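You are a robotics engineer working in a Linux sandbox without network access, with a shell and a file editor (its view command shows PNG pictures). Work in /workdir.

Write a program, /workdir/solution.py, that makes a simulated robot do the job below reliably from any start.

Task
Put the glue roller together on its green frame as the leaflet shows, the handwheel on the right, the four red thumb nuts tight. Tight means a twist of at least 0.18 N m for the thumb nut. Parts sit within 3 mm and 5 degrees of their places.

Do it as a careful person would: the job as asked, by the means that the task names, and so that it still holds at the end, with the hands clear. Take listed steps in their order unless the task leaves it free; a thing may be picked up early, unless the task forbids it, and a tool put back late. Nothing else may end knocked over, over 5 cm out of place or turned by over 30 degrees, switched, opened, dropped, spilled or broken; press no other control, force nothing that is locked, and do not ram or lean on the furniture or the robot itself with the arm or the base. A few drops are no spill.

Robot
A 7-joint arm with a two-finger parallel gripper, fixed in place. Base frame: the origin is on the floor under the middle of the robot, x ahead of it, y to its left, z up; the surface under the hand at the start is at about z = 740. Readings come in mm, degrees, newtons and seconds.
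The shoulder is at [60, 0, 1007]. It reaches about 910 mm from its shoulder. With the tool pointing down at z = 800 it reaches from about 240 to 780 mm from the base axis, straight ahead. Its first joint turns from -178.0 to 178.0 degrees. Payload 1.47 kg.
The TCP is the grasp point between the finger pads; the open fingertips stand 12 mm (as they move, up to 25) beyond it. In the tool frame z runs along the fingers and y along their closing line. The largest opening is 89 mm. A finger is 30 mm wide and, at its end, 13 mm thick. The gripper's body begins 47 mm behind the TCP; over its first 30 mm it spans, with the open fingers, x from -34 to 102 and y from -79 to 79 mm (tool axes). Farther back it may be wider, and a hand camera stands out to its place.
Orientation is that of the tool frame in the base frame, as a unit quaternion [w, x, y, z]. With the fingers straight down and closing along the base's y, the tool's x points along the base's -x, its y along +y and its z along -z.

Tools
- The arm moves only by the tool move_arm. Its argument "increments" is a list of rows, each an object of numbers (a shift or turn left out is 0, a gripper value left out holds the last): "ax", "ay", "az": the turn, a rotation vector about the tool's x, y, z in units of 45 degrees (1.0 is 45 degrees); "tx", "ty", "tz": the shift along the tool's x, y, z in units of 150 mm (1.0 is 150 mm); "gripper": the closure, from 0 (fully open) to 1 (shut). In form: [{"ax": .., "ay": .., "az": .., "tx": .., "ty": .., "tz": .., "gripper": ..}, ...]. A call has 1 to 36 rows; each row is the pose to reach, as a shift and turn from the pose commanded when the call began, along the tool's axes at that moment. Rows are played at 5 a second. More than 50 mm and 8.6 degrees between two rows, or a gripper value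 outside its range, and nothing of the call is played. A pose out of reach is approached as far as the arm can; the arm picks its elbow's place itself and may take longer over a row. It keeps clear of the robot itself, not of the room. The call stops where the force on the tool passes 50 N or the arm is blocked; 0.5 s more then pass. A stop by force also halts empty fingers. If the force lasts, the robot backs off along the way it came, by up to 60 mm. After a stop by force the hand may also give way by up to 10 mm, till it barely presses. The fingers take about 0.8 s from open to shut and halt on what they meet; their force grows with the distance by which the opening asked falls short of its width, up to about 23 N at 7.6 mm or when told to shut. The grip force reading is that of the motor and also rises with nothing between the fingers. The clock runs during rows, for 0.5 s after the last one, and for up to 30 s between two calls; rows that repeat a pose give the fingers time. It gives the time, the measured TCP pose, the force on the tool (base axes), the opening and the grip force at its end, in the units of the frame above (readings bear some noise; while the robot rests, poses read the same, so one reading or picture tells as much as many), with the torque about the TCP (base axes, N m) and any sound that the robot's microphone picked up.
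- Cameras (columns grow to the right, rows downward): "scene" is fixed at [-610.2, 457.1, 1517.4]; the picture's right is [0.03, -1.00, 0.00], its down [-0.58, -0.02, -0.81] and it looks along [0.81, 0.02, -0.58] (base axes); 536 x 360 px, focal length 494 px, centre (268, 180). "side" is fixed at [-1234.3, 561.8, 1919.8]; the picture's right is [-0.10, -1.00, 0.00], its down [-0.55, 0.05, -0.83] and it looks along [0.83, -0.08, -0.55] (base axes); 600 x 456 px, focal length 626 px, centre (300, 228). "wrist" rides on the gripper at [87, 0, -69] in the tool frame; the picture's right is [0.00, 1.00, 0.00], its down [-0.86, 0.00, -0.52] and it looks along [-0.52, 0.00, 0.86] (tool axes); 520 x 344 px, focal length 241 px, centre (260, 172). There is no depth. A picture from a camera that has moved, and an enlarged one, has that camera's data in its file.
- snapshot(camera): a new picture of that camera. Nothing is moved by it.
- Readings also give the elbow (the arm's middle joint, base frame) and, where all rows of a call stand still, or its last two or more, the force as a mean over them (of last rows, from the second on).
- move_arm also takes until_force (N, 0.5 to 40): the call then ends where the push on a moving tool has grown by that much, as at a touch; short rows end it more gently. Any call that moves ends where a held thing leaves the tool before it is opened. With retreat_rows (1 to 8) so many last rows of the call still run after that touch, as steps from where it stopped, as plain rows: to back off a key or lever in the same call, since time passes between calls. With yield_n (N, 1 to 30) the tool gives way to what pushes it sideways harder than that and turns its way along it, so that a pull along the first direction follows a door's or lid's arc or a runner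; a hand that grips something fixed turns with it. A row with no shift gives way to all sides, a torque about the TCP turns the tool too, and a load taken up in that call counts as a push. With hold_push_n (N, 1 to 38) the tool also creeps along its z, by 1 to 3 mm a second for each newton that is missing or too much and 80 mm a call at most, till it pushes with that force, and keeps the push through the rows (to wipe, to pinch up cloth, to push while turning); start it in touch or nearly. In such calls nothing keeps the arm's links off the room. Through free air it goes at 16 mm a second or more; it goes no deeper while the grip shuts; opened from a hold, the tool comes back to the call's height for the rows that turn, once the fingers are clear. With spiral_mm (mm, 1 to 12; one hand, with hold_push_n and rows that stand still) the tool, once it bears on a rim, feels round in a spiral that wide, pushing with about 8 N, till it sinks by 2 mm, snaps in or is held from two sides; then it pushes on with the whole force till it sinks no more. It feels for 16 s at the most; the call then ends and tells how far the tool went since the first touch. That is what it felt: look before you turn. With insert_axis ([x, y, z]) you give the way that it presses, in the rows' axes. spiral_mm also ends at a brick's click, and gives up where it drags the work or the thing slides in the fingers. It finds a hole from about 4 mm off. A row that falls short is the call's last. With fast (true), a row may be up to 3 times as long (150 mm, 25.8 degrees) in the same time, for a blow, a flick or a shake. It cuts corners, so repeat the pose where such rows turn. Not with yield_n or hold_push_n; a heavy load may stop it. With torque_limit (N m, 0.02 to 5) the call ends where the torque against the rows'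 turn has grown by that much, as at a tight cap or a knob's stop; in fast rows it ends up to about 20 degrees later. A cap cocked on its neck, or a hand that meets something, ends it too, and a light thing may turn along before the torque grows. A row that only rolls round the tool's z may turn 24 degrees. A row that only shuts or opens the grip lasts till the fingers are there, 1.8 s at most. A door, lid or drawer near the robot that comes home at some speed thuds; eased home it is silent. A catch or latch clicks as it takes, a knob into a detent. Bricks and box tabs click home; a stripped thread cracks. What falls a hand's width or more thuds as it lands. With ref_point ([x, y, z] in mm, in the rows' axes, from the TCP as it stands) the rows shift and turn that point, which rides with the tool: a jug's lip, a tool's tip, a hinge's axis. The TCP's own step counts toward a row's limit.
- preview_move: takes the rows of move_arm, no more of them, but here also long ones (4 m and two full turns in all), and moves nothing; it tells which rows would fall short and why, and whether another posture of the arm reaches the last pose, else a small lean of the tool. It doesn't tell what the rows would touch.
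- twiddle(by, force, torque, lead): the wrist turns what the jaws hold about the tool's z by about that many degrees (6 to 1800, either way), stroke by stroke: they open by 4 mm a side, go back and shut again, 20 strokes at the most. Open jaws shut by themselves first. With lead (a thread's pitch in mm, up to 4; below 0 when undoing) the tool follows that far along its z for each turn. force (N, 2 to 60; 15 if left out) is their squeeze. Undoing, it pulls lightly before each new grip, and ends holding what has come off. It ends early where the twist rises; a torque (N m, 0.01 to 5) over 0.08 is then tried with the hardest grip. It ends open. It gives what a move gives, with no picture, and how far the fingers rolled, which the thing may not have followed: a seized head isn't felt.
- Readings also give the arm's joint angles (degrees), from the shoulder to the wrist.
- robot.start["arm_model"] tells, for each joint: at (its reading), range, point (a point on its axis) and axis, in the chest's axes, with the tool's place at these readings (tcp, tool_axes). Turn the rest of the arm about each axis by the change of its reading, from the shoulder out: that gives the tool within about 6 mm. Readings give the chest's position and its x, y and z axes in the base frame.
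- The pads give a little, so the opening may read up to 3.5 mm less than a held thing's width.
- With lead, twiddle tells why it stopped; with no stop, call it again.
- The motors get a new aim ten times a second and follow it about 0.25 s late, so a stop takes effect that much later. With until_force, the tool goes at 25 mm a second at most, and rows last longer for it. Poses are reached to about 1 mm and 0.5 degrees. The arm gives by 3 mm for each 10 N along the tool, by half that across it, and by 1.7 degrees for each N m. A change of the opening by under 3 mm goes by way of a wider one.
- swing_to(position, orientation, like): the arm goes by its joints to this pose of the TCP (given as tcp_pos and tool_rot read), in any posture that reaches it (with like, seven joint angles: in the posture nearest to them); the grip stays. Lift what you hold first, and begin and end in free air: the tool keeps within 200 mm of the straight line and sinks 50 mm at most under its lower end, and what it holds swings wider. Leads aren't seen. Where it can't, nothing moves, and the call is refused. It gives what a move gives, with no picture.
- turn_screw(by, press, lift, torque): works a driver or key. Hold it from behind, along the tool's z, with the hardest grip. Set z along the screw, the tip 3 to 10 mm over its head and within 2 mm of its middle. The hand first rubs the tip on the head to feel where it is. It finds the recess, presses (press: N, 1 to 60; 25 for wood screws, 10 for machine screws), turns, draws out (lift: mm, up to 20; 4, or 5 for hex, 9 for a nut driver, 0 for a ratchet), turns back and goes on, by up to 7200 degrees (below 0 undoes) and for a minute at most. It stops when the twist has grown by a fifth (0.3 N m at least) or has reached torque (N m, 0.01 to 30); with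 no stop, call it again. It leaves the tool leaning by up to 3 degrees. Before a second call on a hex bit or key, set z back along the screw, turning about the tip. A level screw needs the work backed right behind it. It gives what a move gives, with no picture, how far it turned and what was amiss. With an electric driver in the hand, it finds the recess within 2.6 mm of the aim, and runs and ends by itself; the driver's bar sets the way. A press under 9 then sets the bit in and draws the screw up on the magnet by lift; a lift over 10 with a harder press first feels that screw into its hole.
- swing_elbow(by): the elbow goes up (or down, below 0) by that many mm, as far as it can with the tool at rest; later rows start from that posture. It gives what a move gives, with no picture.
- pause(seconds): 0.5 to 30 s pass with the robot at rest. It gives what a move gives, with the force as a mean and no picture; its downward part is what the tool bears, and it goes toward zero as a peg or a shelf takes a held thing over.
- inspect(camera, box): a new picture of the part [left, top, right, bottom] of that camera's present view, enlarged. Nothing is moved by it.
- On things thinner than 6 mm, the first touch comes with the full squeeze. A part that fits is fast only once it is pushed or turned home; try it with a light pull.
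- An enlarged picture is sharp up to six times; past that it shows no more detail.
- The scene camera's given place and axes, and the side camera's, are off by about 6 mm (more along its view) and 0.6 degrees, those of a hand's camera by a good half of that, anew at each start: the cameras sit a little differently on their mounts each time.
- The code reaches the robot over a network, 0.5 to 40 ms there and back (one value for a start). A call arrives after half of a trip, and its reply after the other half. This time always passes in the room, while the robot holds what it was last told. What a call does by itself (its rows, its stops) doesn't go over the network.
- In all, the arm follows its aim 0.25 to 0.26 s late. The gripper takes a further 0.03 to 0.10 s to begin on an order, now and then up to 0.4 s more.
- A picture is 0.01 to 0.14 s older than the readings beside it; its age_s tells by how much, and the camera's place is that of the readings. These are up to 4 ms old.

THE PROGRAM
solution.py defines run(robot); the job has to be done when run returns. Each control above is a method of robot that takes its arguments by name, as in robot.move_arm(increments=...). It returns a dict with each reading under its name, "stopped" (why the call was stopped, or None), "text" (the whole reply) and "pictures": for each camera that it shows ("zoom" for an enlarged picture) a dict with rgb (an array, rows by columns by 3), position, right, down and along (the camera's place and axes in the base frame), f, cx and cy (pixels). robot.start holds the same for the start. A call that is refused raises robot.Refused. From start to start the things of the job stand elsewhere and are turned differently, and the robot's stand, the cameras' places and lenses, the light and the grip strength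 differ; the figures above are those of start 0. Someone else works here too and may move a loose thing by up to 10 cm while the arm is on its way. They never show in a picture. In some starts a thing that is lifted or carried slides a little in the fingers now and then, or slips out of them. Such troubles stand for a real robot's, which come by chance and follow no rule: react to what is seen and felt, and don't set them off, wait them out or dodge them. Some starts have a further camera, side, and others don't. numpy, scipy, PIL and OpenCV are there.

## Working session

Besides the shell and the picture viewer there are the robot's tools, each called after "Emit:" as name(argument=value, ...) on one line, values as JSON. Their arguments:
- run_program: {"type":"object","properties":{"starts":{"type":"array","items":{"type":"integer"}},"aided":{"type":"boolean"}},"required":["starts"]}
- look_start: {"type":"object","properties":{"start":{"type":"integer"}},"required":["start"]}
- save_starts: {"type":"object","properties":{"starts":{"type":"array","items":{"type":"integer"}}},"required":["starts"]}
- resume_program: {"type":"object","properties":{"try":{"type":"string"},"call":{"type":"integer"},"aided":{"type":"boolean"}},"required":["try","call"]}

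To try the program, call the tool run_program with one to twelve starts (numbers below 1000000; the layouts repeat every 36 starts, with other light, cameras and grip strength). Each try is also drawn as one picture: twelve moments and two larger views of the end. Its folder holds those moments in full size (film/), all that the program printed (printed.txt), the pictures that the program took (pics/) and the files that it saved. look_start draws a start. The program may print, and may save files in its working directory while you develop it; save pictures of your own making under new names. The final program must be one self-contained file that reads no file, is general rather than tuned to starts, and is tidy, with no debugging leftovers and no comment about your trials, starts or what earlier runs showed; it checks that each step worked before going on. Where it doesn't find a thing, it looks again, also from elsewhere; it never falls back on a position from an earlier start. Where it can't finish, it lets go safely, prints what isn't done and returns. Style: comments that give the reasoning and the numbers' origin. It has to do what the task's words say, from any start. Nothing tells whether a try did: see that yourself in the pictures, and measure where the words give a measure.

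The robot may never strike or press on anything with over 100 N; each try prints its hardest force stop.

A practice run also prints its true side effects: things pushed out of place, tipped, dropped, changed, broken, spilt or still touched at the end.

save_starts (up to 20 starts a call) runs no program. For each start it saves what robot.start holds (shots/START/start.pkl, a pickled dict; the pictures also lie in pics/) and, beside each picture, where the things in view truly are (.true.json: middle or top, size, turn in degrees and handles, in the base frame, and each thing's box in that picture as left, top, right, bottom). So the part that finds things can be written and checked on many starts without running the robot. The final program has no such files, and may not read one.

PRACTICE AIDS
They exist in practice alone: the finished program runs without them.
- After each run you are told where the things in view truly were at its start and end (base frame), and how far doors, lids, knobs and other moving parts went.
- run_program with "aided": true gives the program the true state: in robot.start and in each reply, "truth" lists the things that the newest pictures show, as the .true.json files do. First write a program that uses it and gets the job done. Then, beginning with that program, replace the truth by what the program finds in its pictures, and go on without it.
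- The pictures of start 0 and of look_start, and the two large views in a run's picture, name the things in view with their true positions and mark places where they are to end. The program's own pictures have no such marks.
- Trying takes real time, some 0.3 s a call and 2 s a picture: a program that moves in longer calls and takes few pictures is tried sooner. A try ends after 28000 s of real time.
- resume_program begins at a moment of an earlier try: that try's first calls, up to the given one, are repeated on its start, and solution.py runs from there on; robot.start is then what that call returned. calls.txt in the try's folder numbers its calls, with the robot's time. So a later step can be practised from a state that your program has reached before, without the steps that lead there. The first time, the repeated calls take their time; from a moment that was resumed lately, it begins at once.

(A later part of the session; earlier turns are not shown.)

Emit:
run_program(starts=[144,150,156,157,158,159,160,161,162,163,164,165], aided=true)

```text
start 144: the program ran to its end; ended at 2537 s after 895 calls; force stops 0; side effects: none; picture: runs/032_start144/film.png
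truly, at the start (base frame, mm): steel glue roller middle [29.0, 507.0, 778.0], turned -45.0 degrees; rubber roller middle [82.0, 577.0, 778.0], turned -45.0 degrees; glue trough middle [189.0, 584.0, 754.0], turned -51.0 degrees; feed table middle [654.0, 66.0, 755.0], turned -40.0 degrees; orange wiper bar middle [361.0, 460.0, 765.0], turned -45.0 degrees; brass bearing block middle [397.0, 254.0, 750.0], turned -127.0 degrees; white spacer block middle [477.0, 148.0, 777.0], turned 28.0 degrees; black bearing block middle [611.0, 305.0, 751.0], turned 149.0 degrees; bridge bar middle [583.0, 208.0, 761.0], turned -45.0 degrees; brass bearing block middle [540.0, 363.0, 750.0], turned -11.0 degrees; white spacer block middle [342.0, 190.0, 777.0], turned -61.0 degrees; black bearing block middle [301.0, 462.0, 751.0], turned 77.0 degrees; bridge bar middle [619.0, 173.0, 761.0], turned -45.0 degrees; thumb nut middle [475.0, 306.0, 748.0], turned 75.0 degrees; thumb nut middle [416.0, 167.0, 748.0], turned -60.0 degrees; thumb nut middle [471.0, 395.0, 748.0], turned -159.0 degrees
truly, at the end (base frame, mm): steel glue roller middle [284.0, 367.0, 789.0], turned -45.0 degrees; rubber roller middle [276.0, 374.0, 863.0], turned -45.0 degrees; glue trough middle [276.0, 375.0, 766.0], turned -45.0 degrees; feed table middle [219.0, 317.0, 816.0], turned 135.0 degrees; orange wiper bar middle [297.0, 394.0, 803.0], turned -45.0 degrees; brass bearing block middle [216.0, 435.0, 780.0], turned -45.0 degrees; white spacer block middle [216.0, 434.0, 827.0], turned 135.0 degrees; black bearing block middle [336.0, 314.0, 874.0], turned -45.0 degrees; bridge bar middle [217.0, 434.0, 889.0], turned -45.0 degrees; brass bearing block middle [336.0, 315.0, 780.0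], turned -45.0 degrees; white spacer block middle [336.0, 315.0, 826.0], turned -45.0 degrees; black bearing block middle [216.0, 435.0, 874.0], turned -45.0 degrees; bridge bar middle [337.0, 314.0, 889.0], turned -45.0 degrees; thumb nut middle [192.0, 411.0, 902.0], turned 42.0 degrees; thumb nut middle [313.0, 291.0, 902.0], turned -72.0 degrees; thumb nut middle [239.0, 458.0, 902.0], turned 150.0 degrees
orange wiper bar: the wiper bar does not pass between the posts
The glue roller is together; the thumb nuts bore 0.30, 0.30, 0.30, 0.30 N m.
{'aside': 192, 'swings': 9, 'back': 119} 2313 {'move_arm': (700, 914), 'swing_elbow': (9, 6), 'snapshot': (2, 1), 'inspect': (168, 86), 'twiddle': (16, 507)}

start 150: the program ran to its end; ended at 2634 s after 932 calls; force stops 0; side effects: none; picture: runs/032_start150/film.png
truly, at the start (base frame, mm): steel glue roller middle [379.0, 438.0, 778.0], turned -90.0 degrees; rubber roller middle [466.0, 450.0, 778.0], turned -90.0 degrees; glue trough middle [546.0, 376.0, 754.0], turned -86.0 degrees; feed table middle [578.0, 4.0, 766.0], turned 43.0 degrees; orange wiper bar middle [580.0, 170.0, 765.0], turned -90.0 degrees; brass bearing block middle [660.0, -213.0, 750.0], turned -59.0 degrees; white spacer block middle [376.0, -31.0, 777.0], turned 102.0 degrees; black bearing block middle [355.0, 28.0, 751.0], turned -86.0 degrees; bridge bar middle [560.0, -165.0, 761.0], turned -90.0 degrees; brass bearing block middle [647.0, 109.0, 750.0], turned 159.0 degrees; white spacer block middle [675.0, 16.0, 777.0], turned 82.0 degrees; black bearing block middle [455.0, -334.0, 751.0], turned 77.0 degrees; bridge bar middle [560.0, -215.0, 761.0], turned -90.0 degrees; thumb nut middle [514.0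, 16.0, 748.0], turned 20.0 degrees; thumb nut middle [559.0, -59.0, 749.0], turned -160.0 degrees; thumb nut middle [575.0, 37.0, 750.0], turned 18.0 degrees
truly, at the end (base frame, mm): steel glue roller middle [461.0, 158.0, 789.0], turned -90.0 degrees; rubber roller middle [461.0, 170.0, 863.0], turned -90.0 degrees; glue trough middle [460.0, 169.0, 766.0], turned -90.0 degrees; feed table middle [380.0, 169.0, 816.0], turned 90.0 degrees; orange wiper bar middle [488.0, 169.0, 803.0], turned -90.0 degrees; brass bearing block middle [460.0, 85.0, 780.0], turned 90.0 degrees; white spacer block middle [460.0, 255.0, 827.0], turned 90.0 degrees; black bearing block middle [460.0, 85.0, 874.0], turned -90.0 degrees; bridge bar middle [459.0, 254.0, 889.0], turned -90.0 degrees; brass bearing block middle [460.0, 255.0, 780.0], turned 90.0 degrees; white spacer block middle [460.0, 85.0, 827.0], turned 90.0 degrees; black bearing block middle [460.0, 255.0, 874.0], turned 90.0 degrees; bridge bar middle [459.0, 84.0, 889.0], turned -90.0 degrees; thumb nut middle [427.0, 85.0, 902.0], turned 63.0 degrees; thumb nut middle [427.0, 255.0, 902.0], turned -173.0 degrees; thumb nut middle [493.0, 255.0, 902.0], turned 4.0 degrees
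brass bearing block: the brass bearing block has slid in the fingers too far to be seated
glue trough: something is in the place where the glue trough was to be put down
glue trough: something is in the place where the glue trough was to be put down
glue trough: something is in the place where the glue trough was to be put down
thumb nut: the arm was stopped: stopped in row 8: the held thing left the tool; the commanded pose is now the measured one
The glue roller is together; the thumb nuts bore 0.30, 0.30, 0.30, 0.30 N m.
{'aside': 151, 'swings': 15, 'back': 157} 2354 {'move_arm': (706, 952), 'snapshot': (2, 1), 'inspect': (193, 94), 'swing_elbow': (15, 7), 'twiddle': (16, 487)}

start 156: the program ran to its end; ended at 2381 s after 794 calls; force stops 0; side effects: none; picture: runs/032_start156/film.png
truly, at the start (base frame, mm): steel glue roller middle [-6.0, 613.0, 778.0], turned -45.0 degrees; rubber roller middle [47.0, 683.0, 778.0], turned -45.0 degrees; glue trough middle [136.0, 696.0, 754.0], turned -45.0 degrees; feed table middle [585.0, 202.0, 759.0], turned -133.0 degrees; orange wiper bar middle [325.0, 566.0, 765.0], turned -45.0 degrees; brass bearing block middle [116.0, 402.0, 750.0], turned -154.0 degrees; white spacer block middle [309.0, 334.0, 777.0], turned 82.0 degrees; black bearing block middle [562.0, 454.0, 751.0], turned -119.0 degrees; bridge bar middle [548.0, 315.0, 761.0], turned -45.0 degrees; brass bearing block middle [442.0, 602.0, 750.0], turned -127.0 degrees; white spacer block middle [711.0, 265.0, 777.0], turned 102.0 degrees; black bearing block middle [467.0, 440.0, 751.0], turned 159.0 degrees; bridge bar middle [583.0, 279.0, 761.0], turned -45.0 degrees; thumb nut middle [397.0, 314.0, 748.0],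 turned 131.0 degrees; thumb nut middle [411.0, 374.0, 748.0], turned -45.0 degrees; thumb nut middle [414.0, 477.0, 748.0], turned 92.0 degrees
truly, at the end (base frame, mm): steel glue roller middle [249.0, 473.0, 789.0], turned -45.0 degrees; rubber roller middle [241.0, 481.0, 863.0], turned -45.0 degrees; glue trough middle [241.0, 481.0, 766.0], turned 135.0 degrees; feed table middle [184.0, 424.0, 816.0], turned -45.0 degrees; orange wiper bar middle [261.0, 501.0, 803.0], turned -45.0 degrees; brass bearing block middle [181.0, 541.0, 780.0], turned 135.0 degrees; white spacer block middle [301.0, 420.0, 827.0], turned 135.0 degrees; black bearing block middle [301.0, 421.0, 874.0], turned 135.0 degrees; bridge bar middle [301.0, 420.0, 889.0], turned -45.0 degrees; brass bearing block middle [300.0, 421.0, 780.0], turned 135.0 degrees; white spacer block middle [180.0, 541.0, 826.0], turned 135.0 degrees; black bearing block middle [181.0, 541.0, 874.0], turned 135.0 degrees; bridge bar middle [181.0, 541.0, 889.0], turned -45.0 degrees; thumb nut middle [204.0, 564.0, 902.0], turned 86.0 degrees; thumb nut middle [324.0, 444.0, 902.0], turned -80.0 degrees; thumb nut middle [277.0, 397.0, 902.0], turned 44.0 degrees
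The glue roller is together; the thumb nuts bore 0.30, 0.30, 0.30, 0.30 N m.
{'aside': 85, 'swings': 5, 'back': 98} 2225 {'move_arm': (614, 854), 'snapshot': (2, 1), 'inspect': (157, 78), 'swing_elbow': (5, 3), 'twiddle': (16, 503)}

start 157: the program ran to its end; ended at 2538 s after 845 calls; force stops 0; side effects: none; picture: runs/032_start157/film.png
truly, at the start (base frame, mm): steel glue roller middle [135.0, 472.0, 778.0], turned -45.0 degrees; rubber roller middle [188.0, 541.0, 778.0], turned -45.0 degrees; glue trough middle [256.0, 595.0, 754.0], turned -45.0 degrees; feed table middle [602.0, 12.0, 767.0], turned 161.0 degrees; orange wiper bar middle [467.0, 424.0, 765.0], turned -45.0 degrees; brass bearing block middle [416.0, 177.0, 750.0], turned -48.0 degrees; white spacer block middle [770.0, 272.0, 777.0], turned 73.0 degrees; black bearing block middle [473.0, 200.0, 751.0], turned 175.0 degrees; bridge bar middle [689.0, 173.0, 761.0], turned -45.0 degrees; brass bearing block middle [668.0, 354.0, 750.0], turned -85.0 degrees; white spacer block middle [760.0, -5.0, 777.0], turned -93.0 degrees; black bearing block middle [795.0, 213.0, 751.0], turned -60.0 degrees; bridge bar middle [725.0, 138.0, 761.0], turned -45.0 degrees; thumb nut middle [533.0, 254.0, 748.0], turned 57.0 degrees; thumb nut middle [563.0, 193.0, 748.0], turned 127.0 degrees; thumb nut middle [556.0, 413.0, 748.0], turned 48.0 degrees
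truly, at the end (base frame, mm): steel glue roller middle [390.0, 331.0, 789.0], turned -45.0 degrees; rubber roller middle [382.0, 339.0, 863.0], turned -45.0 degrees; glue trough middle [382.0, 339.0, 766.0], turned -45.0 degrees; feed table middle [326.0, 282.0, 816.0], turned -45.0 degrees; orange wiper bar middle [402.0, 359.0, 803.0], turned -45.0 degrees; brass bearing block middle [322.0, 399.0, 780.0], turned -45.0 degrees; white spacer block middle [442.0, 279.0, 827.0], turned -45.0 degrees; black bearing block middle [322.0, 399.0, 874.0], turned -45.0 degrees; bridge bar middle [323.0, 399.0, 889.0], turned -45.0 degrees; brass bearing block middle [442.0, 279.0, 780.0], turned 135.0 degrees; white spacer block middle [322.0, 399.0, 827.0], turned -45.0 degrees; black bearing block middle [442.0, 279.0, 874.0], turned -45.0 degrees; bridge bar middle [443.0, 279.0, 889.0], turned -45.0 degrees; thumb nut middle [465.0, 303.0, 902.0], turned 38.0 degrees; thumb nut middle [419.0, 256.0, 902.0], turned 80.0 degrees; thumb nut middle [345.0, 423.0, 902.0], turned 35.0 degrees
white spacer block: the white spacer block is no longer where it was seen
The glue roller is together; the thumb nuts bore 0.30, 0.30, 0.30, 0.30 N m.
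{'aside': 155, 'swings': 2, 'back': 143} 2304 {'move_arm': (650, 872), 'snapshot': (2, 1), 'inspect': (175, 85), 'swing_elbow': (2, 2), 'twiddle': (16, 502)}

start 158: the program ran to its end; ended at 2445 s after 826 calls; force stops 0; side effects: none; picture: runs/032_start158/film.png
truly, at the start (base frame, mm): steel glue roller middle [65.0, 543.0, 778.0], turned -45.0 degrees; rubber roller middle [117.0, 612.0, 778.0], turned -45.0 degrees; glue trough middle [194.0, 644.0, 754.0], turned -46.0 degrees; feed table middle [528.0, 142.0, 761.0], turned -103.0 degrees; orange wiper bar middle [396.0, 495.0, 765.0], turned -45.0 degrees; brass bearing block middle [500.0, 256.0, 750.0], turned 174.0 degrees; white spacer block middle [676.0, 132.0, 777.0], turned -41.0 degrees; black bearing block middle [404.0, 250.0, 751.0], turned -54.0 degrees; bridge bar middle [619.0, 244.0, 761.0], turned -45.0 degrees; brass bearing block middle [602.0, 338.0, 750.0], turned 139.0 degrees; white spacer block middle [435.0, 209.0, 777.0], turned -139.0 degrees; black bearing block middle [405.0, 598.0, 751.0], turned 73.0 degrees; bridge bar middle [654.0, 208.0, 761.0], turned -45.0 degrees; thumb nut middle [461.0, 331.0, 748.0], turned -168.0 degrees; thumb nut middle [541.0, 322.0, 748.0], turned 44.0 degrees; thumb nut middle [499.0, 531.0, 748.0], turned 180.0 degrees
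truly, at the end (base frame, mm): steel glue roller middle [320.0, 403.0, 789.0], turned -45.0 degrees; rubber roller middle [311.0, 411.0, 863.0], turned -45.0 degrees; glue trough middle [311.0, 409.0, 766.0], turned -45.0 degrees; feed table middle [254.0, 354.0, 816.0], turned -45.0 degrees; orange wiper bar middle [331.0, 431.0, 803.0], turned -45.0 degrees; brass bearing block middle [372.0, 350.0, 780.0], turned 135.0 degrees; white spacer block middle [251.0, 470.0, 826.0], turned -45.0 degrees; black bearing block middle [371.0, 350.0, 874.0], turned -45.0 degrees; bridge bar middle [252.0, 470.0, 889.0], turned -45.0 degrees; brass bearing block middle [251.0, 470.0, 780.0], turned 135.0 degrees; white spacer block middle [371.0, 350.0, 827.0], turned -45.0 degrees; black bearing block middle [251.0, 470.0, 874.0], turned 135.0 degrees; bridge bar middle [372.0, 349.0, 889.0], turned -45.0 degrees; thumb nut middle [348.0, 327.0, 902.0], turned -171.0 degrees; thumb nut middle [228.0, 447.0, 902.0], turned 16.0 degrees; thumb nut middle [395.0, 373.0, 902.0], turned -24.0 degrees
glue trough: the fingers met something on the way to the glue trough
The glue roller is together; the thumb nuts bore 0.30, 0.30, 0.30, 0.30 N m.
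{'aside': 109, 'swings': 4, 'back': 103} 2227 {'move_arm': (633, 828), 'snapshot': (2, 1), 'inspect': (171, 84), 'swing_elbow': (4, 2), 'twiddle': (16, 491)}

start 159: the program ran to its end; ended at 2588 s after 906 calls; force stops 0; side effects: none; picture: runs/032_start159/film.png
truly, at the start (base frame, mm): steel glue roller middle [65.0, 613.0, 778.0], turned -45.0 degrees; rubber roller middle [117.0, 683.0, 778.0], turned -45.0 degrees; glue trough middle [200.0, 715.0, 754.0], turned -39.0 degrees; feed table middle [617.0, 482.0, 750.0], turned 141.0 degrees; orange wiper bar middle [396.0, 566.0, 765.0], turned -45.0 degrees; brass bearing block middle [474.0, 479.0, 750.0], turned 151.0 degrees; white spacer block middle [367.0, 298.0, 777.0], turned 19.0 degrees; black bearing block middle [420.0, 271.0, 751.0], turned 92.0 degrees; bridge bar middle [619.0, 315.0, 761.0], turned -45.0 degrees; brass bearing block middle [476.0, 546.0, 750.0], turned 30.0 degrees; white spacer block middle [599.0, 58.0, 777.0], turned 177.0 degrees; black bearing block middle [480.0, 200.0, 751.0], turned -24.0 degrees; bridge bar middle [654.0, 279.0, 761.0], turned -45.0 degrees; thumb nut middle [424.0, 373.0, 748.0], turned 50.0 degrees; thumb nut middle [553.0, 395.0, 748.0], turned -142.0 degrees; thumb nut middle [544.0, 567.0, 748.0], turned -9.0 degrees
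truly, at the end (base frame, mm): steel glue roller middle [319.0, 473.0, 789.0], turned -45.0 degrees; rubber roller middle [312.0, 480.0, 863.0], turned -45.0 degrees; glue trough middle [312.0, 480.0, 766.0], turned 135.0 degrees; feed table middle [255.0, 423.0, 816.0], turned -45.0 degrees; orange wiper bar middle [331.0, 501.0, 803.0], turned -45.0 degrees; brass bearing block middle [371.0, 421.0, 780.0], turned 136.0 degrees; white spacer block middle [372.0, 421.0, 827.0], turned 135.0 degrees; black bearing block middle [371.0, 421.0, 874.0], turned 135.0 degrees; bridge bar middle [252.0, 540.0, 889.0], turned -45.0 degrees; brass bearing block middle [251.0, 541.0, 780.0], turned -45.0 degrees; white spacer block middle [251.0, 541.0, 827.0], turned 135.0 degrees; black bearing block middle [251.0, 541.0, 874.0], turned -45.0 degrees; bridge bar middle [372.0, 419.0, 889.0], turned -45.0 degrees; thumb nut middle [395.0, 444.0, 902.0], turned 95.0 degrees; thumb nut middle [228.0, 518.0, 902.0], turned -167.0 degrees; thumb nut middle [348.0, 397.0, 902.0], turned 159.0 degrees
black bearing block: the fingers found no black bearing block between them
The glue roller is together; the thumb nuts bore 0.30, 0.30, 0.30, 0.30 N m.
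{'aside': 164, 'swings': 4, 'back': 157} 2251 {'move_arm': (693, 895), 'swing_elbow': (4, 2), 'snapshot': (2, 2), 'inspect': (191, 93), 'twiddle': (16, 504)}

start 160: the program ran to its end; ended at 2552 s after 899 calls; force stops 0; side effects: none; picture: runs/032_start160/film.png
truly, at the start (base frame, mm): steel glue roller middle [329.0, 688.0, 778.0], turned -90.0 degrees; rubber roller middle [416.0, 700.0, 778.0], turned -90.0 degrees; glue trough middle [490.0, 648.0, 754.0], turned -89.0 degrees; feed table middle [280.0, 25.0, 756.0], turned 95.0 degrees; orange wiper bar middle [530.0, 420.0, 765.0], turned -90.0 degrees; brass bearing block middle [488.0, 404.0, 750.0], turned 150.0 degrees; white spacer block middle [328.0, 270.0, 777.0], turned 94.0 degrees; black bearing block middle [574.0, 323.0, 751.0], turned -65.0 degrees; bridge bar middle [510.0, 85.0, 761.0], turned -90.0 degrees; brass bearing block middle [616.0, 419.0, 750.0], turned -34.0 degrees; white spacer block middle [635.0, 195.0, 777.0], turned 105.0 degrees; black bearing block middle [394.0, -58.0, 751.0], turned 64.0 degrees; bridge bar middle [510.0, 35.0, 761.0], turned -90.0 degrees; thumb nut middle [466.0, 237.0, 748.0], turned 17.0 degrees; thumb nut middle [516.0, 196.0, 748.0], turned 72.0 degrees; thumb nut middle [635.0, 299.0, 748.0], turned 18.0 degrees
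truly, at the end (base frame, mm): steel glue roller middle [411.0, 408.0, 789.0], turned -90.0 degrees; rubber roller middle [409.0, 420.0, 863.0], turned -90.0 degrees; glue trough middle [409.0, 421.0, 766.0], turned -90.0 degrees; feed table middle [330.0, 419.0, 816.0], turned -90.0 degrees; orange wiper bar middle [438.0, 419.0, 803.0], turned -90.0 degrees; brass bearing block middle [410.0, 505.0, 780.0], turned 89.0 degrees; white spacer block middle [410.0, 335.0, 827.0], turned 90.0 degrees; black bearing block middle [410.0, 335.0, 874.0], turned -90.0 degrees; bridge bar middle [411.0, 505.0, 889.0], turned -90.0 degrees; brass bearing block middle [410.0, 335.0, 780.0], turned -91.0 degrees; white spacer block middle [410.0, 505.0, 827.0], turned 90.0 degrees; black bearing block middle [410.0, 505.0, 874.0], turned 90.0 degrees; bridge bar middle [410.0, 335.0, 889.0], turned -91.0 degrees; thumb nut middle [377.0, 505.0, 902.0], turned -61.0 degrees; thumb nut middle [443.0, 505.0, 902.0], turned 28.0 degrees; thumb nut middle [443.0, 335.0, 902.0], turned -157.0 degrees
thumb nut: the fingers found no thumb nut between them
The glue roller is together; the thumb nuts bore 0.30, 0.30, 0.30, 0.30 N m.
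{'aside': 147, 'swings': 8, 'back': 135} 2216 {'move_arm': (694, 869), 'snapshot': (2, 1), 'inspect': (178, 92), 'swing_elbow': (8, 4), 'swing_to': (1, 1), 'twiddle': (16, 503)}

start 161: the program ran to its end; ended at 2285 s after 748 calls; force stops 0; side effects: none; picture: runs/032_start161/film.png
truly, at the start (base frame, mm): steel glue roller middle [-6.0, 613.0, 778.0], turned -45.0 degrees; rubber roller middle [46.0, 683.0, 778.0], turned -45.0 degrees; glue trough middle [136.0, 701.0, 754.0], turned -44.0 degrees; feed table middle [672.0, 247.0, 750.0], turned -164.0 degrees; orange wiper bar middle [325.0, 566.0, 765.0], turned -45.0 degrees; brass bearing block middle [315.0, 269.0, 750.0], turned 177.0 degrees; white spacer block middle [371.0, 186.0, 777.0], turned 171.0 degrees; black bearing block middle [562.0, 492.0, 751.0], turned -53.0 degrees; bridge bar middle [548.0, 315.0, 761.0], turned -45.0 degrees; brass bearing block middle [645.0, 117.0, 750.0], turned 39.0 degrees; white spacer block middle [296.0, 366.0, 777.0], turned 144.0 degrees; black bearing block middle [491.0, 361.0, 751.0], turned 12.0 degrees; bridge bar middle [583.0, 279.0, 761.0], turned -45.0 degrees; thumb nut middle [441.0, 397.0, 748.0], turned 36.0 degrees; thumb nut middle [402.0, 261.0, 748.0], turned 120.0 degrees; thumb nut middle [424.0, 495.0, 748.0], turned -170.0 degrees
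truly, at the end (base frame, mm): steel glue roller middle [249.0, 474.0, 789.0], turned -45.0 degrees; rubber roller middle [241.0, 481.0, 863.0], turned -45.0 degrees; glue trough middle [241.0, 481.0, 766.0], turned 135.0 degrees; feed table middle [184.0, 425.0, 816.0], turned -45.0 degrees; orange wiper bar middle [261.0, 501.0, 803.0], turned -45.0 degrees; brass bearing block middle [181.0, 541.0, 780.0], turned 135.0 degrees; white spacer block middle [301.0, 421.0, 827.0], turned 135.0 degrees; black bearing block middle [300.0, 420.0, 874.0], turned -45.0 degrees; bridge bar middle [181.0, 540.0, 889.0], turned -45.0 degrees; brass bearing block middle [301.0, 421.0, 780.0], turned -45.0 degrees; white spacer block middle [181.0, 541.0, 826.0], turned 135.0 degrees; black bearing block middle [180.0, 540.0, 874.0], turned -45.0 degrees; bridge bar middle [302.0, 420.0, 889.0], turned -45.0 degrees; thumb nut middle [277.0, 397.0, 902.0], turned -22.0 degrees; thumb nut middle [157.0, 518.0, 902.0], turned 103.0 degrees; thumb nut middle [204.0, 564.0, 902.0], turned 163.0 degrees
The glue roller is together; the thumb nuts bore 0.30, 0.30, 0.30, 0.30 N m.
{'aside': 97, 'swings': 3, 'back': 97} 2105 {'move_arm': (568, 759), 'snapshot': (2, 2), 'inspect': (159, 78), 'swing_elbow': (3, 2), 'twiddle': (16, 501)}

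start 162: the program ran to its end; ended at 2388 s after 798 calls; force stops 0; side effects: none; picture: runs/032_start162/film.png
truly, at the start (base frame, mm): steel glue roller middle [379.0, 238.0, 778.0], turned -90.0 degrees; rubber roller middle [466.0, 250.0, 778.0], turned -90.0 degrees; glue trough middle [541.0, 186.0, 754.0], turned -93.0 degrees; feed table middle [437.0, -459.0, 767.0], turned -122.0 degrees; orange wiper bar middle [580.0, -30.0, 765.0], turned -90.0 degrees; brass bearing block middle [348.0, -280.0, 750.0], turned 61.0 degrees; white spacer block middle [650.0, -467.0, 777.0], turned -81.0 degrees; black bearing block middle [664.0, -141.0, 751.0], turned 15.0 degrees; bridge bar middle [560.0, -365.0, 761.0], turned -90.0 degrees; brass bearing block middle [632.0, 32.0, 750.0], turned -158.0 degrees; white spacer block middle [650.0, -33.0, 777.0], turned 118.0 degrees; black bearing block middle [474.0, -201.0, 751.0], turned -160.0 degrees; bridge bar middle [560.0, -415.0, 761.0], turned -90.0 degrees; thumb nut middle [503.0, -271.0, 748.0], turned -38.0 degrees; thumb nut middle [451.0, -349.0, 748.0], turned -80.0 degrees; thumb nut middle [604.0, -164.0, 748.0], turned -60.0 degrees
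truly, at the end (base frame, mm): steel glue roller middle [460.0, -43.0, 789.0], turned -90.0 degrees; rubber roller middle [460.0, -29.0, 863.0], turned 90.0 degrees; glue trough middle [459.0, -30.0, 766.0], turned 90.0 degrees; feed table middle [380.0, -29.0, 816.0], turned -90.0 degrees; orange wiper bar middle [489.0, -29.0, 803.0], turned 90.0 degrees; brass bearing block middle [460.0, 55.0, 780.0], turned 90.0 degrees; white spacer block middle [460.0, -115.0, 827.0], turned 90.0 degrees; black bearing block middle [460.0, 55.0, 874.0], turned 90.0 degrees; bridge bar middle [460.0, -115.0, 889.0], turned -91.0 degrees; brass bearing block middle [460.0, -115.0, 780.0], turned -90.0 degrees; white spacer block middle [460.0, 55.0, 826.0], turned -90.0 degrees; black bearing block middle [460.0, -115.0, 874.0], turned -90.0 degrees; bridge bar middle [459.0, 55.0, 889.0], turned -90.0 degrees; thumb nut middle [427.0, -115.0, 902.0], turned -106.0 degrees; thumb nut middle [493.0, -115.0, 902.0], turned -103.0 degrees; thumb nut middle [493.0, 55.0, 902.0], turned -97.0 degrees
The glue roller is together; the thumb nuts bore 0.30, 0.30, 0.30, 0.30 N m.
{'aside': 194, 'swings': 7, 'back': 134} 2268 {'move_arm': (616, 856), 'swing_elbow': (7, 5), 'snapshot': (2, 1), 'inspect': (157, 79), 'twiddle': (16, 548)}

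start 163: the program ran to its end; ended at 2475 s after 860 calls; force stops 0; side effects: none; picture: runs/032_start163/film.png
truly, at the start (base frame, mm): steel glue roller middle [529.0, 238.0, 778.0], turned -90.0 degrees; rubber roller middle [616.0, 250.0, 778.0], turned -90.0 degrees; glue trough middle [701.0, 207.0, 754.0], turned -90.0 degrees; feed table middle [621.0, -289.0, 767.0], turned 22.0 degrees; orange wiper bar middle [730.0, -30.0, 765.0], turned -90.0 degrees; brass bearing block middle [815.0, -85.0, 750.0], turned 26.0 degrees; white spacer block middle [523.0, -215.0, 777.0], turned -175.0 degrees; black bearing block middle [499.0, -545.0, 751.0], turned -109.0 degrees; bridge bar middle [710.0, -365.0, 761.0], turned -90.0 degrees; brass bearing block middle [592.0, -202.0, 750.0], turned 0.0 degrees; white spacer block middle [471.0, -183.0, 777.0], turned 112.0 degrees; black bearing block middle [565.0, -510.0, 751.0], turned -61.0 degrees; bridge bar middle [710.0, -415.0, 761.0], turned -90.0 degrees; thumb nut middle [640.0, -202.0, 748.0], turned -24.0 degrees; thumb nut middle [706.0, -182.0, 748.0], turned 72.0 degrees; thumb nut middle [695.0, -262.0, 749.0], turned 102.0 degrees
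truly, at the end (base frame, mm): steel glue roller middle [611.0, -41.0, 789.0], turned -90.0 degrees; rubber roller middle [610.0, -30.0, 863.0], turned 90.0 degrees; glue trough middle [610.0, -29.0, 766.0], turned 90.0 degrees; feed table middle [530.0, -31.0, 816.0], turned -90.0 degrees; orange wiper bar middle [639.0, -30.0, 803.0], turned -90.0 degrees; brass bearing block middle [610.0, -115.0, 780.0], turned 90.0 degrees; white spacer block middle [610.0, -115.0, 827.0], turned -90.0 degrees; black bearing block middle [610.0, 55.0, 874.0], turned -90.0 degrees; bridge bar middle [610.0, 54.0, 889.0], turned -91.0 degrees; brass bearing block middle [610.0, 55.0, 780.0], turned 90.0 degrees; white spacer block middle [610.0, 55.0, 827.0], turned -90.0 degrees; black bearing block middle [610.0, -115.0, 874.0], turned -90.0 degrees; bridge bar middle [610.0, -116.0, 889.0], turned -90.0 degrees; thumb nut middle [643.0, 55.0, 902.0], turned -30.0 degrees; thumb nut middle [577.0, -115.0, 902.0], turned -29.0 degrees; thumb nut middle [577.0, 55.0, 902.0], turned 24.0 degrees
The glue roller is together; the thumb nuts bore 0.30, 0.30, 0.30, 0.30 N m.
{'aside': 74, 'swings': 1, 'back': 39} 2163 {'move_arm': (669, 842), 'snapshot': (2, 2), 'inspect': (172, 96), 'swing_elbow': (1, 0), 'twiddle': (16, 497)}

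start 164: the program ran to its end; ended at 2421 s after 806 calls; force stops 0; side effects: none; picture: runs/032_start164/film.png
truly, at the start (base frame, mm): steel glue roller middle [-6.0, 543.0, 778.0], turned -45.0 degrees; rubber roller middle [46.0, 612.0, 778.0], turned -45.0 degrees; glue trough middle [126.0, 645.0, 754.0], turned -48.0 degrees; feed table middle [268.0, 212.0, 758.0], turned 120.0 degrees; orange wiper bar middle [325.0, 495.0, 765.0], turned -45.0 degrees; brass bearing block middle [571.0, 69.0, 750.0], turned -132.0 degrees; white spacer block middle [625.0, 95.0, 777.0], turned -136.0 degrees; black bearing block middle [494.0, 380.0, 751.0], turned -3.0 degrees; bridge bar middle [548.0, 244.0, 761.0], turned -45.0 degrees; brass bearing block middle [649.0, 180.0, 750.0], turned 179.0 degrees; white spacer block middle [412.0, 151.0, 777.0], turned -75.0 degrees; black bearing block middle [124.0, 317.0, 751.0], turned -124.0 degrees; bridge bar middle [583.0, 209.0, 761.0], turned -45.0 degrees; thumb nut middle [404.0, 357.0, 748.0], turned -114.0 degrees; thumb nut middle [420.0, 475.0, 748.0], turned -153.0 degrees; thumb nut middle [448.0, 308.0, 748.0], turned 66.0 degrees
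truly, at the end (base frame, mm): steel glue roller middle [248.0, 401.0, 789.0], turned -45.0 degrees; rubber roller middle [241.0, 410.0, 863.0], turned -45.0 degrees; glue trough middle [240.0, 409.0, 766.0], turned 135.0 degrees; feed table middle [183.0, 354.0, 816.0], turned 135.0 degrees; orange wiper bar middle [261.0, 430.0, 803.0], turned -45.0 degrees; brass bearing block middle [180.0, 470.0, 780.0], turned -45.0 degrees; white spacer block middle [180.0, 470.0, 827.0], turned -45.0 degrees; black bearing block middle [301.0, 350.0, 874.0], turned -45.0 degrees; bridge bar middle [181.0, 469.0, 889.0], turned -45.0 degrees; brass bearing block middle [300.0, 350.0, 780.0], turned 135.0 degrees; white spacer block middle [301.0, 350.0, 826.0], turned -45.0 degrees; black bearing block middle [180.0, 470.0, 874.0], turned 135.0 degrees; bridge bar middle [301.0, 349.0, 889.0], turned -45.0 degrees; thumb nut middle [157.0, 447.0, 902.0], turned -142.0 degrees; thumb nut middle [204.0, 494.0, 902.0], turned 141.0 degrees; thumb nut middle [277.0, 327.0, 902.0], turned 17.0 degrees
feed table: the fingers met something on the way to the feed table
The glue roller is together; the thumb nuts bore 0.30, 0.30, 0.30, 0.30 N m.
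{'aside': 166, 'swings': 8, 'back': 135} 2239 {'move_arm': (613, 823), 'snapshot': (2, 1), 'inspect': (167, 84), 'swing_elbow': (8, 5), 'twiddle': (16, 501)}

start 165: the program ran to its end; ended at 2305 s after 774 calls; force stops 0; side effects: none; picture: runs/032_start165/film.png
truly, at the start (base frame, mm): steel glue roller middle [100.0, 436.0, 778.0], turned -45.0 degrees; rubber roller middle [153.0, 506.0, 778.0], turned -45.0 degrees; glue trough middle [273.0, 518.0, 754.0], turned -45.0 degrees; feed table middle [608.0, -91.0, 760.0], turned -36.0 degrees; orange wiper bar middle [431.0, 389.0, 765.0], turned -45.0 degrees; brass bearing block middle [489.0, 69.0, 750.0], turned -156.0 degrees; white spacer block middle [731.0, 28.0, 777.0], turned -18.0 degrees; black bearing block middle [663.0, 230.0, 751.0], turned -93.0 degrees; bridge bar middle [654.0, 138.0, 761.0], turned -45.0 degrees; brass bearing block middle [435.0, 109.0, 750.0], turned -140.0 degrees; white spacer block middle [537.0, 16.0, 777.0], turned -77.0 degrees; black bearing block middle [606.0, 324.0, 751.0], turned -176.0 degrees; bridge bar middle [689.0, 103.0, 761.0], turned -45.0 degrees; thumb nut middle [449.0, 169.0, 748.0], turned 69.0 degrees; thumb nut middle [543.0, 252.0, 748.0], turned -17.0 degrees; thumb nut middle [503.0, 300.0, 748.0], turned 172.0 degrees
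truly, at the end (base frame, mm): steel glue roller middle [355.0, 295.0, 789.0], turned -45.0 degrees; rubber roller middle [346.0, 304.0, 863.0], turned -45.0 degrees; glue trough middle [345.0, 304.0, 766.0], turned -45.0 degrees; feed table middle [289.0, 248.0, 816.0], turned 135.0 degrees; orange wiper bar middle [367.0, 324.0, 803.0], turned -45.0 degrees; brass bearing block middle [407.0, 244.0, 780.0], turned -45.0 degrees; white spacer block middle [286.0, 364.0, 827.0], turned -45.0 degrees; black bearing block middle [286.0, 364.0, 874.0], turned -45.0 degrees; bridge bar middle [287.0, 363.0, 889.0], turned -45.0 degrees; brass bearing block middle [286.0, 364.0, 780.0], turned -45.0 degrees; white spacer block middle [407.0, 244.0, 827.0], turned -45.0 degrees; black bearing block middle [407.0, 244.0, 874.0], turned -45.0 degrees; bridge bar middle [407.0, 244.0, 889.0], turned -46.0 degrees; thumb nut middle [430.0, 267.0, 902.0], turned 75.0 degrees; thumb nut middle [263.0, 341.0, 902.0], turned -49.0 degrees; thumb nut middle [383.0, 221.0, 902.0], turned 107.0 degrees
The glue roller is together; the thumb nuts bore 0.30, 0.30, 0.30, 0.30 N m.
{'aside': 139, 'swings': 5, 'back': 115} 2135 {'move_arm': (589, 771), 'snapshot': (2, 2), 'inspect': (162, 82), 'swing_elbow': (5, 3), 'twiddle': (16, 487)}
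```

```bash
cd /workdir && cat src/*.py > dev/good/src_032.py; for s in 144 158 164; do echo "== $s"; grep -B5 -A1 ' met ' runs/032_start$s/log.txt | cut -c1-260; done; echo == 150; dev/L 032_start150 170 | head -70
```

```text
== 144
== 158
#v 8
plan glue trough aside 5 2
last look [-0.8, 0.2, -0.0, 0.0, -0.0, 0.3] 0.58 0.58
#v 9
met [0.4, -0.6, -3.2, 0.0, -0.3, -0.1] [ 1.98 -1.05  3.94] [0.0, 0.06, 0.02] [-14.0, 28.0, 42.7, -180.0, 0.0, 0.0] (np.float64(-46.48765302355408), array([-0., -0., -0.]))
PRINT glue trough: the fingers met something on the way to the glue trough
examined glue trough [-1.4, -0.8, -0.0, -0.0, 0.0, 0.0] 0.8 2 [-248.1, 81.6, -0.2, -0.1, -0.0, 178.6] 0
== 164
#v 16
plan feed table seat 8 54
last look [0.1, -0.2, -0.0, 0.0, 0.0, 0.1] 0.92 0.92
#v 17
met [-0.7, 0.9, -9.6, -0.3, 0.2, -0.1] [0.4 0.6 0. ] [0.01, -0.03, -0.03] [1.8, -0.0, 20.4, -179.3, 0.0, 15.7] (np.float64(-60.082214933023366), array([-0.14, -2.25, -0.  ]))
PRINT feed table: the fingers met something on the way to the feed table
elbow 165.52 -> 63.71
== 150
calibrated 0.83 1 [-3.7, 0.7, -3.5, -0.2, -0.1, 0.3] 739.43
calibrated 0.81 1 [-2.9, 1.0, -4.2, -0.3, -0.2, 0.6] 740.07
levelled 0.81 [-2.9, 1.0, -4.2, -0.3, -0.2, 0.6] 740.01
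found 21 lacks ['thumb nut'] [-2.9, 1.0, -4.2, -0.3, -0.2, 0.6]
== brass 74.1
examined brass [-0.6, -0.2, -1.9, 0.1, 0.4, -0.6] 0.86 2 [61.0, 186.8, -1.9, 0.5, 0.2, -111.1] 0
plan brass seat 8 20
last look [0.2, -0.9, -0.0, 0.0, -0.0, 0.2] 0.96 0.96
in hand True 0.64 0.67 0.82 [-2.9, 0.5, 2.7, -0.0, 9.3, -0.0]
fall 62.84
PRINT brass: the brass has slid in the fingers too far to be seated
in hand True 0.75 0.76 0.9 [4.9, 0.3, -0.0, -0.1, -9.7, 0.1]
examined brass [-0.3, -1.2, -0.0, 0.0, 0.0, -0.2] 0.83 2 [264.3, -14.8, -0.0, -0.0, 0.0, 179.8] 0
plan brass seat 8 20
last look [0.2, -0.5, -0.0, 0.0, -0.0, 0.0] 0.96 0.96
in hand True 0.61 0.59 0.87 [0.1, 0.4, 4.1, 0.0, 0.3, -0.1]
fall 32.64
down [0.3, 0.5, 33.6, -0.2, 0.0, 0.2] [-0.29 0.89 -1.12]
seat [-0.2, -0.3, 0.0, -0.1, 0.4, -0.1] 0.98 2
== brass 270.9
examined brass [-0.3, -1.0, -0.0, 0.0, 0.0, -0.1] 0.87 2 [382.6, 200.0, 0.1, 0.0, -0.1, -149.4] 0
plan brass seat 8 20
last look [-0.0, 0.5, -0.0, -0.0, -0.0, -0.0] 0.95 0.95
in hand False 0.65 0.93 0.93 [0.9, 0.6, 0.9, -0.1, -0.1, 0.1]
fall 35.56
down [-0.1, -0.1, 116.1, -0.1, -0.0, 0.2] [ 0.5 -0.4 0.3]
down [0.7, 0.4, 116.1, -0.1, -0.0, 0.2] [-0.1 -0.5 1.5]
down [-0.4, -0.1, 36.9, -0.1, -0.0, 0.2] [-0.07 -0.03 -0.58]
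seat [-0.3, 0.2, 0.0, -0.0, -0.4, -0.0] 0.95 2
== glue trough 366.0
examined glue trough [-0.8, -0.9, 0.0, 0.0, 0.0, -0.1] 0.93 2 [-205.6, 85.9, -0.2, 0.1, -0.1, -176.5] 0
plan glue trough aside 8 2
last look [0.7, 0.1, 0.0, -0.0, -0.0, -0.0] 0.71 0.71
in hand False 0.37 0.42 0.45 [-1.3, 0.1, 3.2, 0.0, 4.0, 0.2]
PRINT glue trough: something is in the place where the glue trough was to be put down
in hand False 0.44 0.45 0.52 [2.3, 0.3, 6.3, 0.0, -12.9, -0.0]
PRINT glue trough: something is in the place where the glue trough was to be put down
in hand False 0.37 0.46 0.53 [2.4, 0.1, 8.1, -0.1, -12.9, -0.0]
PRINT glue trough: something is in the place where the glue trough was to be put down
in hand True 0.39 0.43 0.69 [3.1, -0.5, -0.9, -0.1, -11.7, -0.1]
examined glue trough [0.1, 0.5, -1.5, -2.7, 0.2, 0.2] 0.86 3 [-348.1, 79.5, -1.5, 0.3, 4.2, -179.7] 0
plan glue trough seat 5 58
last look [1.1, 0.2, -0.0, 0.0, 0.0, -0.6] 0.65 0.65
in hand False 0.61 0.7 0.75 [1.2, -0.5, 0.7, 0.1, -0.2, -0.0]
fall 0.0
down [-0.6, -1.0, 2.8, -0.3, 0.2, -0.1] [-0.5 -0.6 0. ]
down [-0.7, -0.6, 2.6, 0.0, -0.1, -0.1] [-0.3 -0.5 0.5]
down [-0.9, -0.6, 2.4, -0.3, -0.1, -0.1] [-0.6 -1.3 0.7]
down [-1.0, -0.5, 2.3, -0.3, -0.1, -0.1] [-0.6 0.1 1.4]
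down [-0.5, -0.2, 1.0, -0.5, -0.2, -0.0] [-0.01 -3.15 8.49]
seat [-0.9, -0.6, -0.6, -1.7, 0.1, 0.0] 0.88 2
== steel glue roller 625.6
examined steel glue roller [0.5, 0.5, -0.0, -0.0, -0.0, -0.1] 0.82 2 [-279.9, -80.6, 37.9, -0.0, -0.0, 0.1] 0
plan steel glue roller seat 8 44
last look [0.4, -0.3, -0.0, -0.0, -0.0, -0.0] 0.87 0.87
in hand False 0.74 0.82 0.84 [0.3, -0.2, 0.7, 0.0, -0.0, 0.0]
fall 0.0
down [0.3, 0.5, 0.3, -0.2, 0.0, 0.1] [-0.1 0.3 -3.2]
seat [-0.3, 1.2, 0.3, 0.2, 0.0, 0.1] 0.88 2
== feed table 692.5
examined feed table [0.1, 0.1, 0.0, 0.0, -0.0, -0.0] 0.94 2 [165.5, 115.1, 14.7, -3.7, 19.5, 130.5] 0
plan feed table seat 9 54
last look [0.7, -0.3, 0.1, 0.0, -0.1, 0.0] 0.94 0.94
in hand False 0.75 0.86 0.83 [-0.2, 0.3, 1.1, 0.1, -0.1, -0.2]
fall 0.0
down [-0.2, 0.2, 0.2, -0.2, 0.2, -0.2] [-0.2 -0.2 -0. ]
FIND ['thumb nut', 'thumb nut', 'thumb nut'] -> [('thumb nut', [229.6, 98.9, 0.1, -0.1, 0.0, 109.2]), ('thumb nut', [132.4, 111.3, 0.0, -0.1, 0.0, 107.1]), ('thumb nut', 
seat [-0.4, -0.7, -0.7, -0.4, 0.1, -0.1] 0.96 2
== orange wiper bar 773.2
examined orange wiper bar [0.9, -0.4, 0.0, -0.0, 0.0, -0.1] 0.91 2 [-0.7, 119.7, 7.9, 0.1, -0.0, -179.9] 0
```

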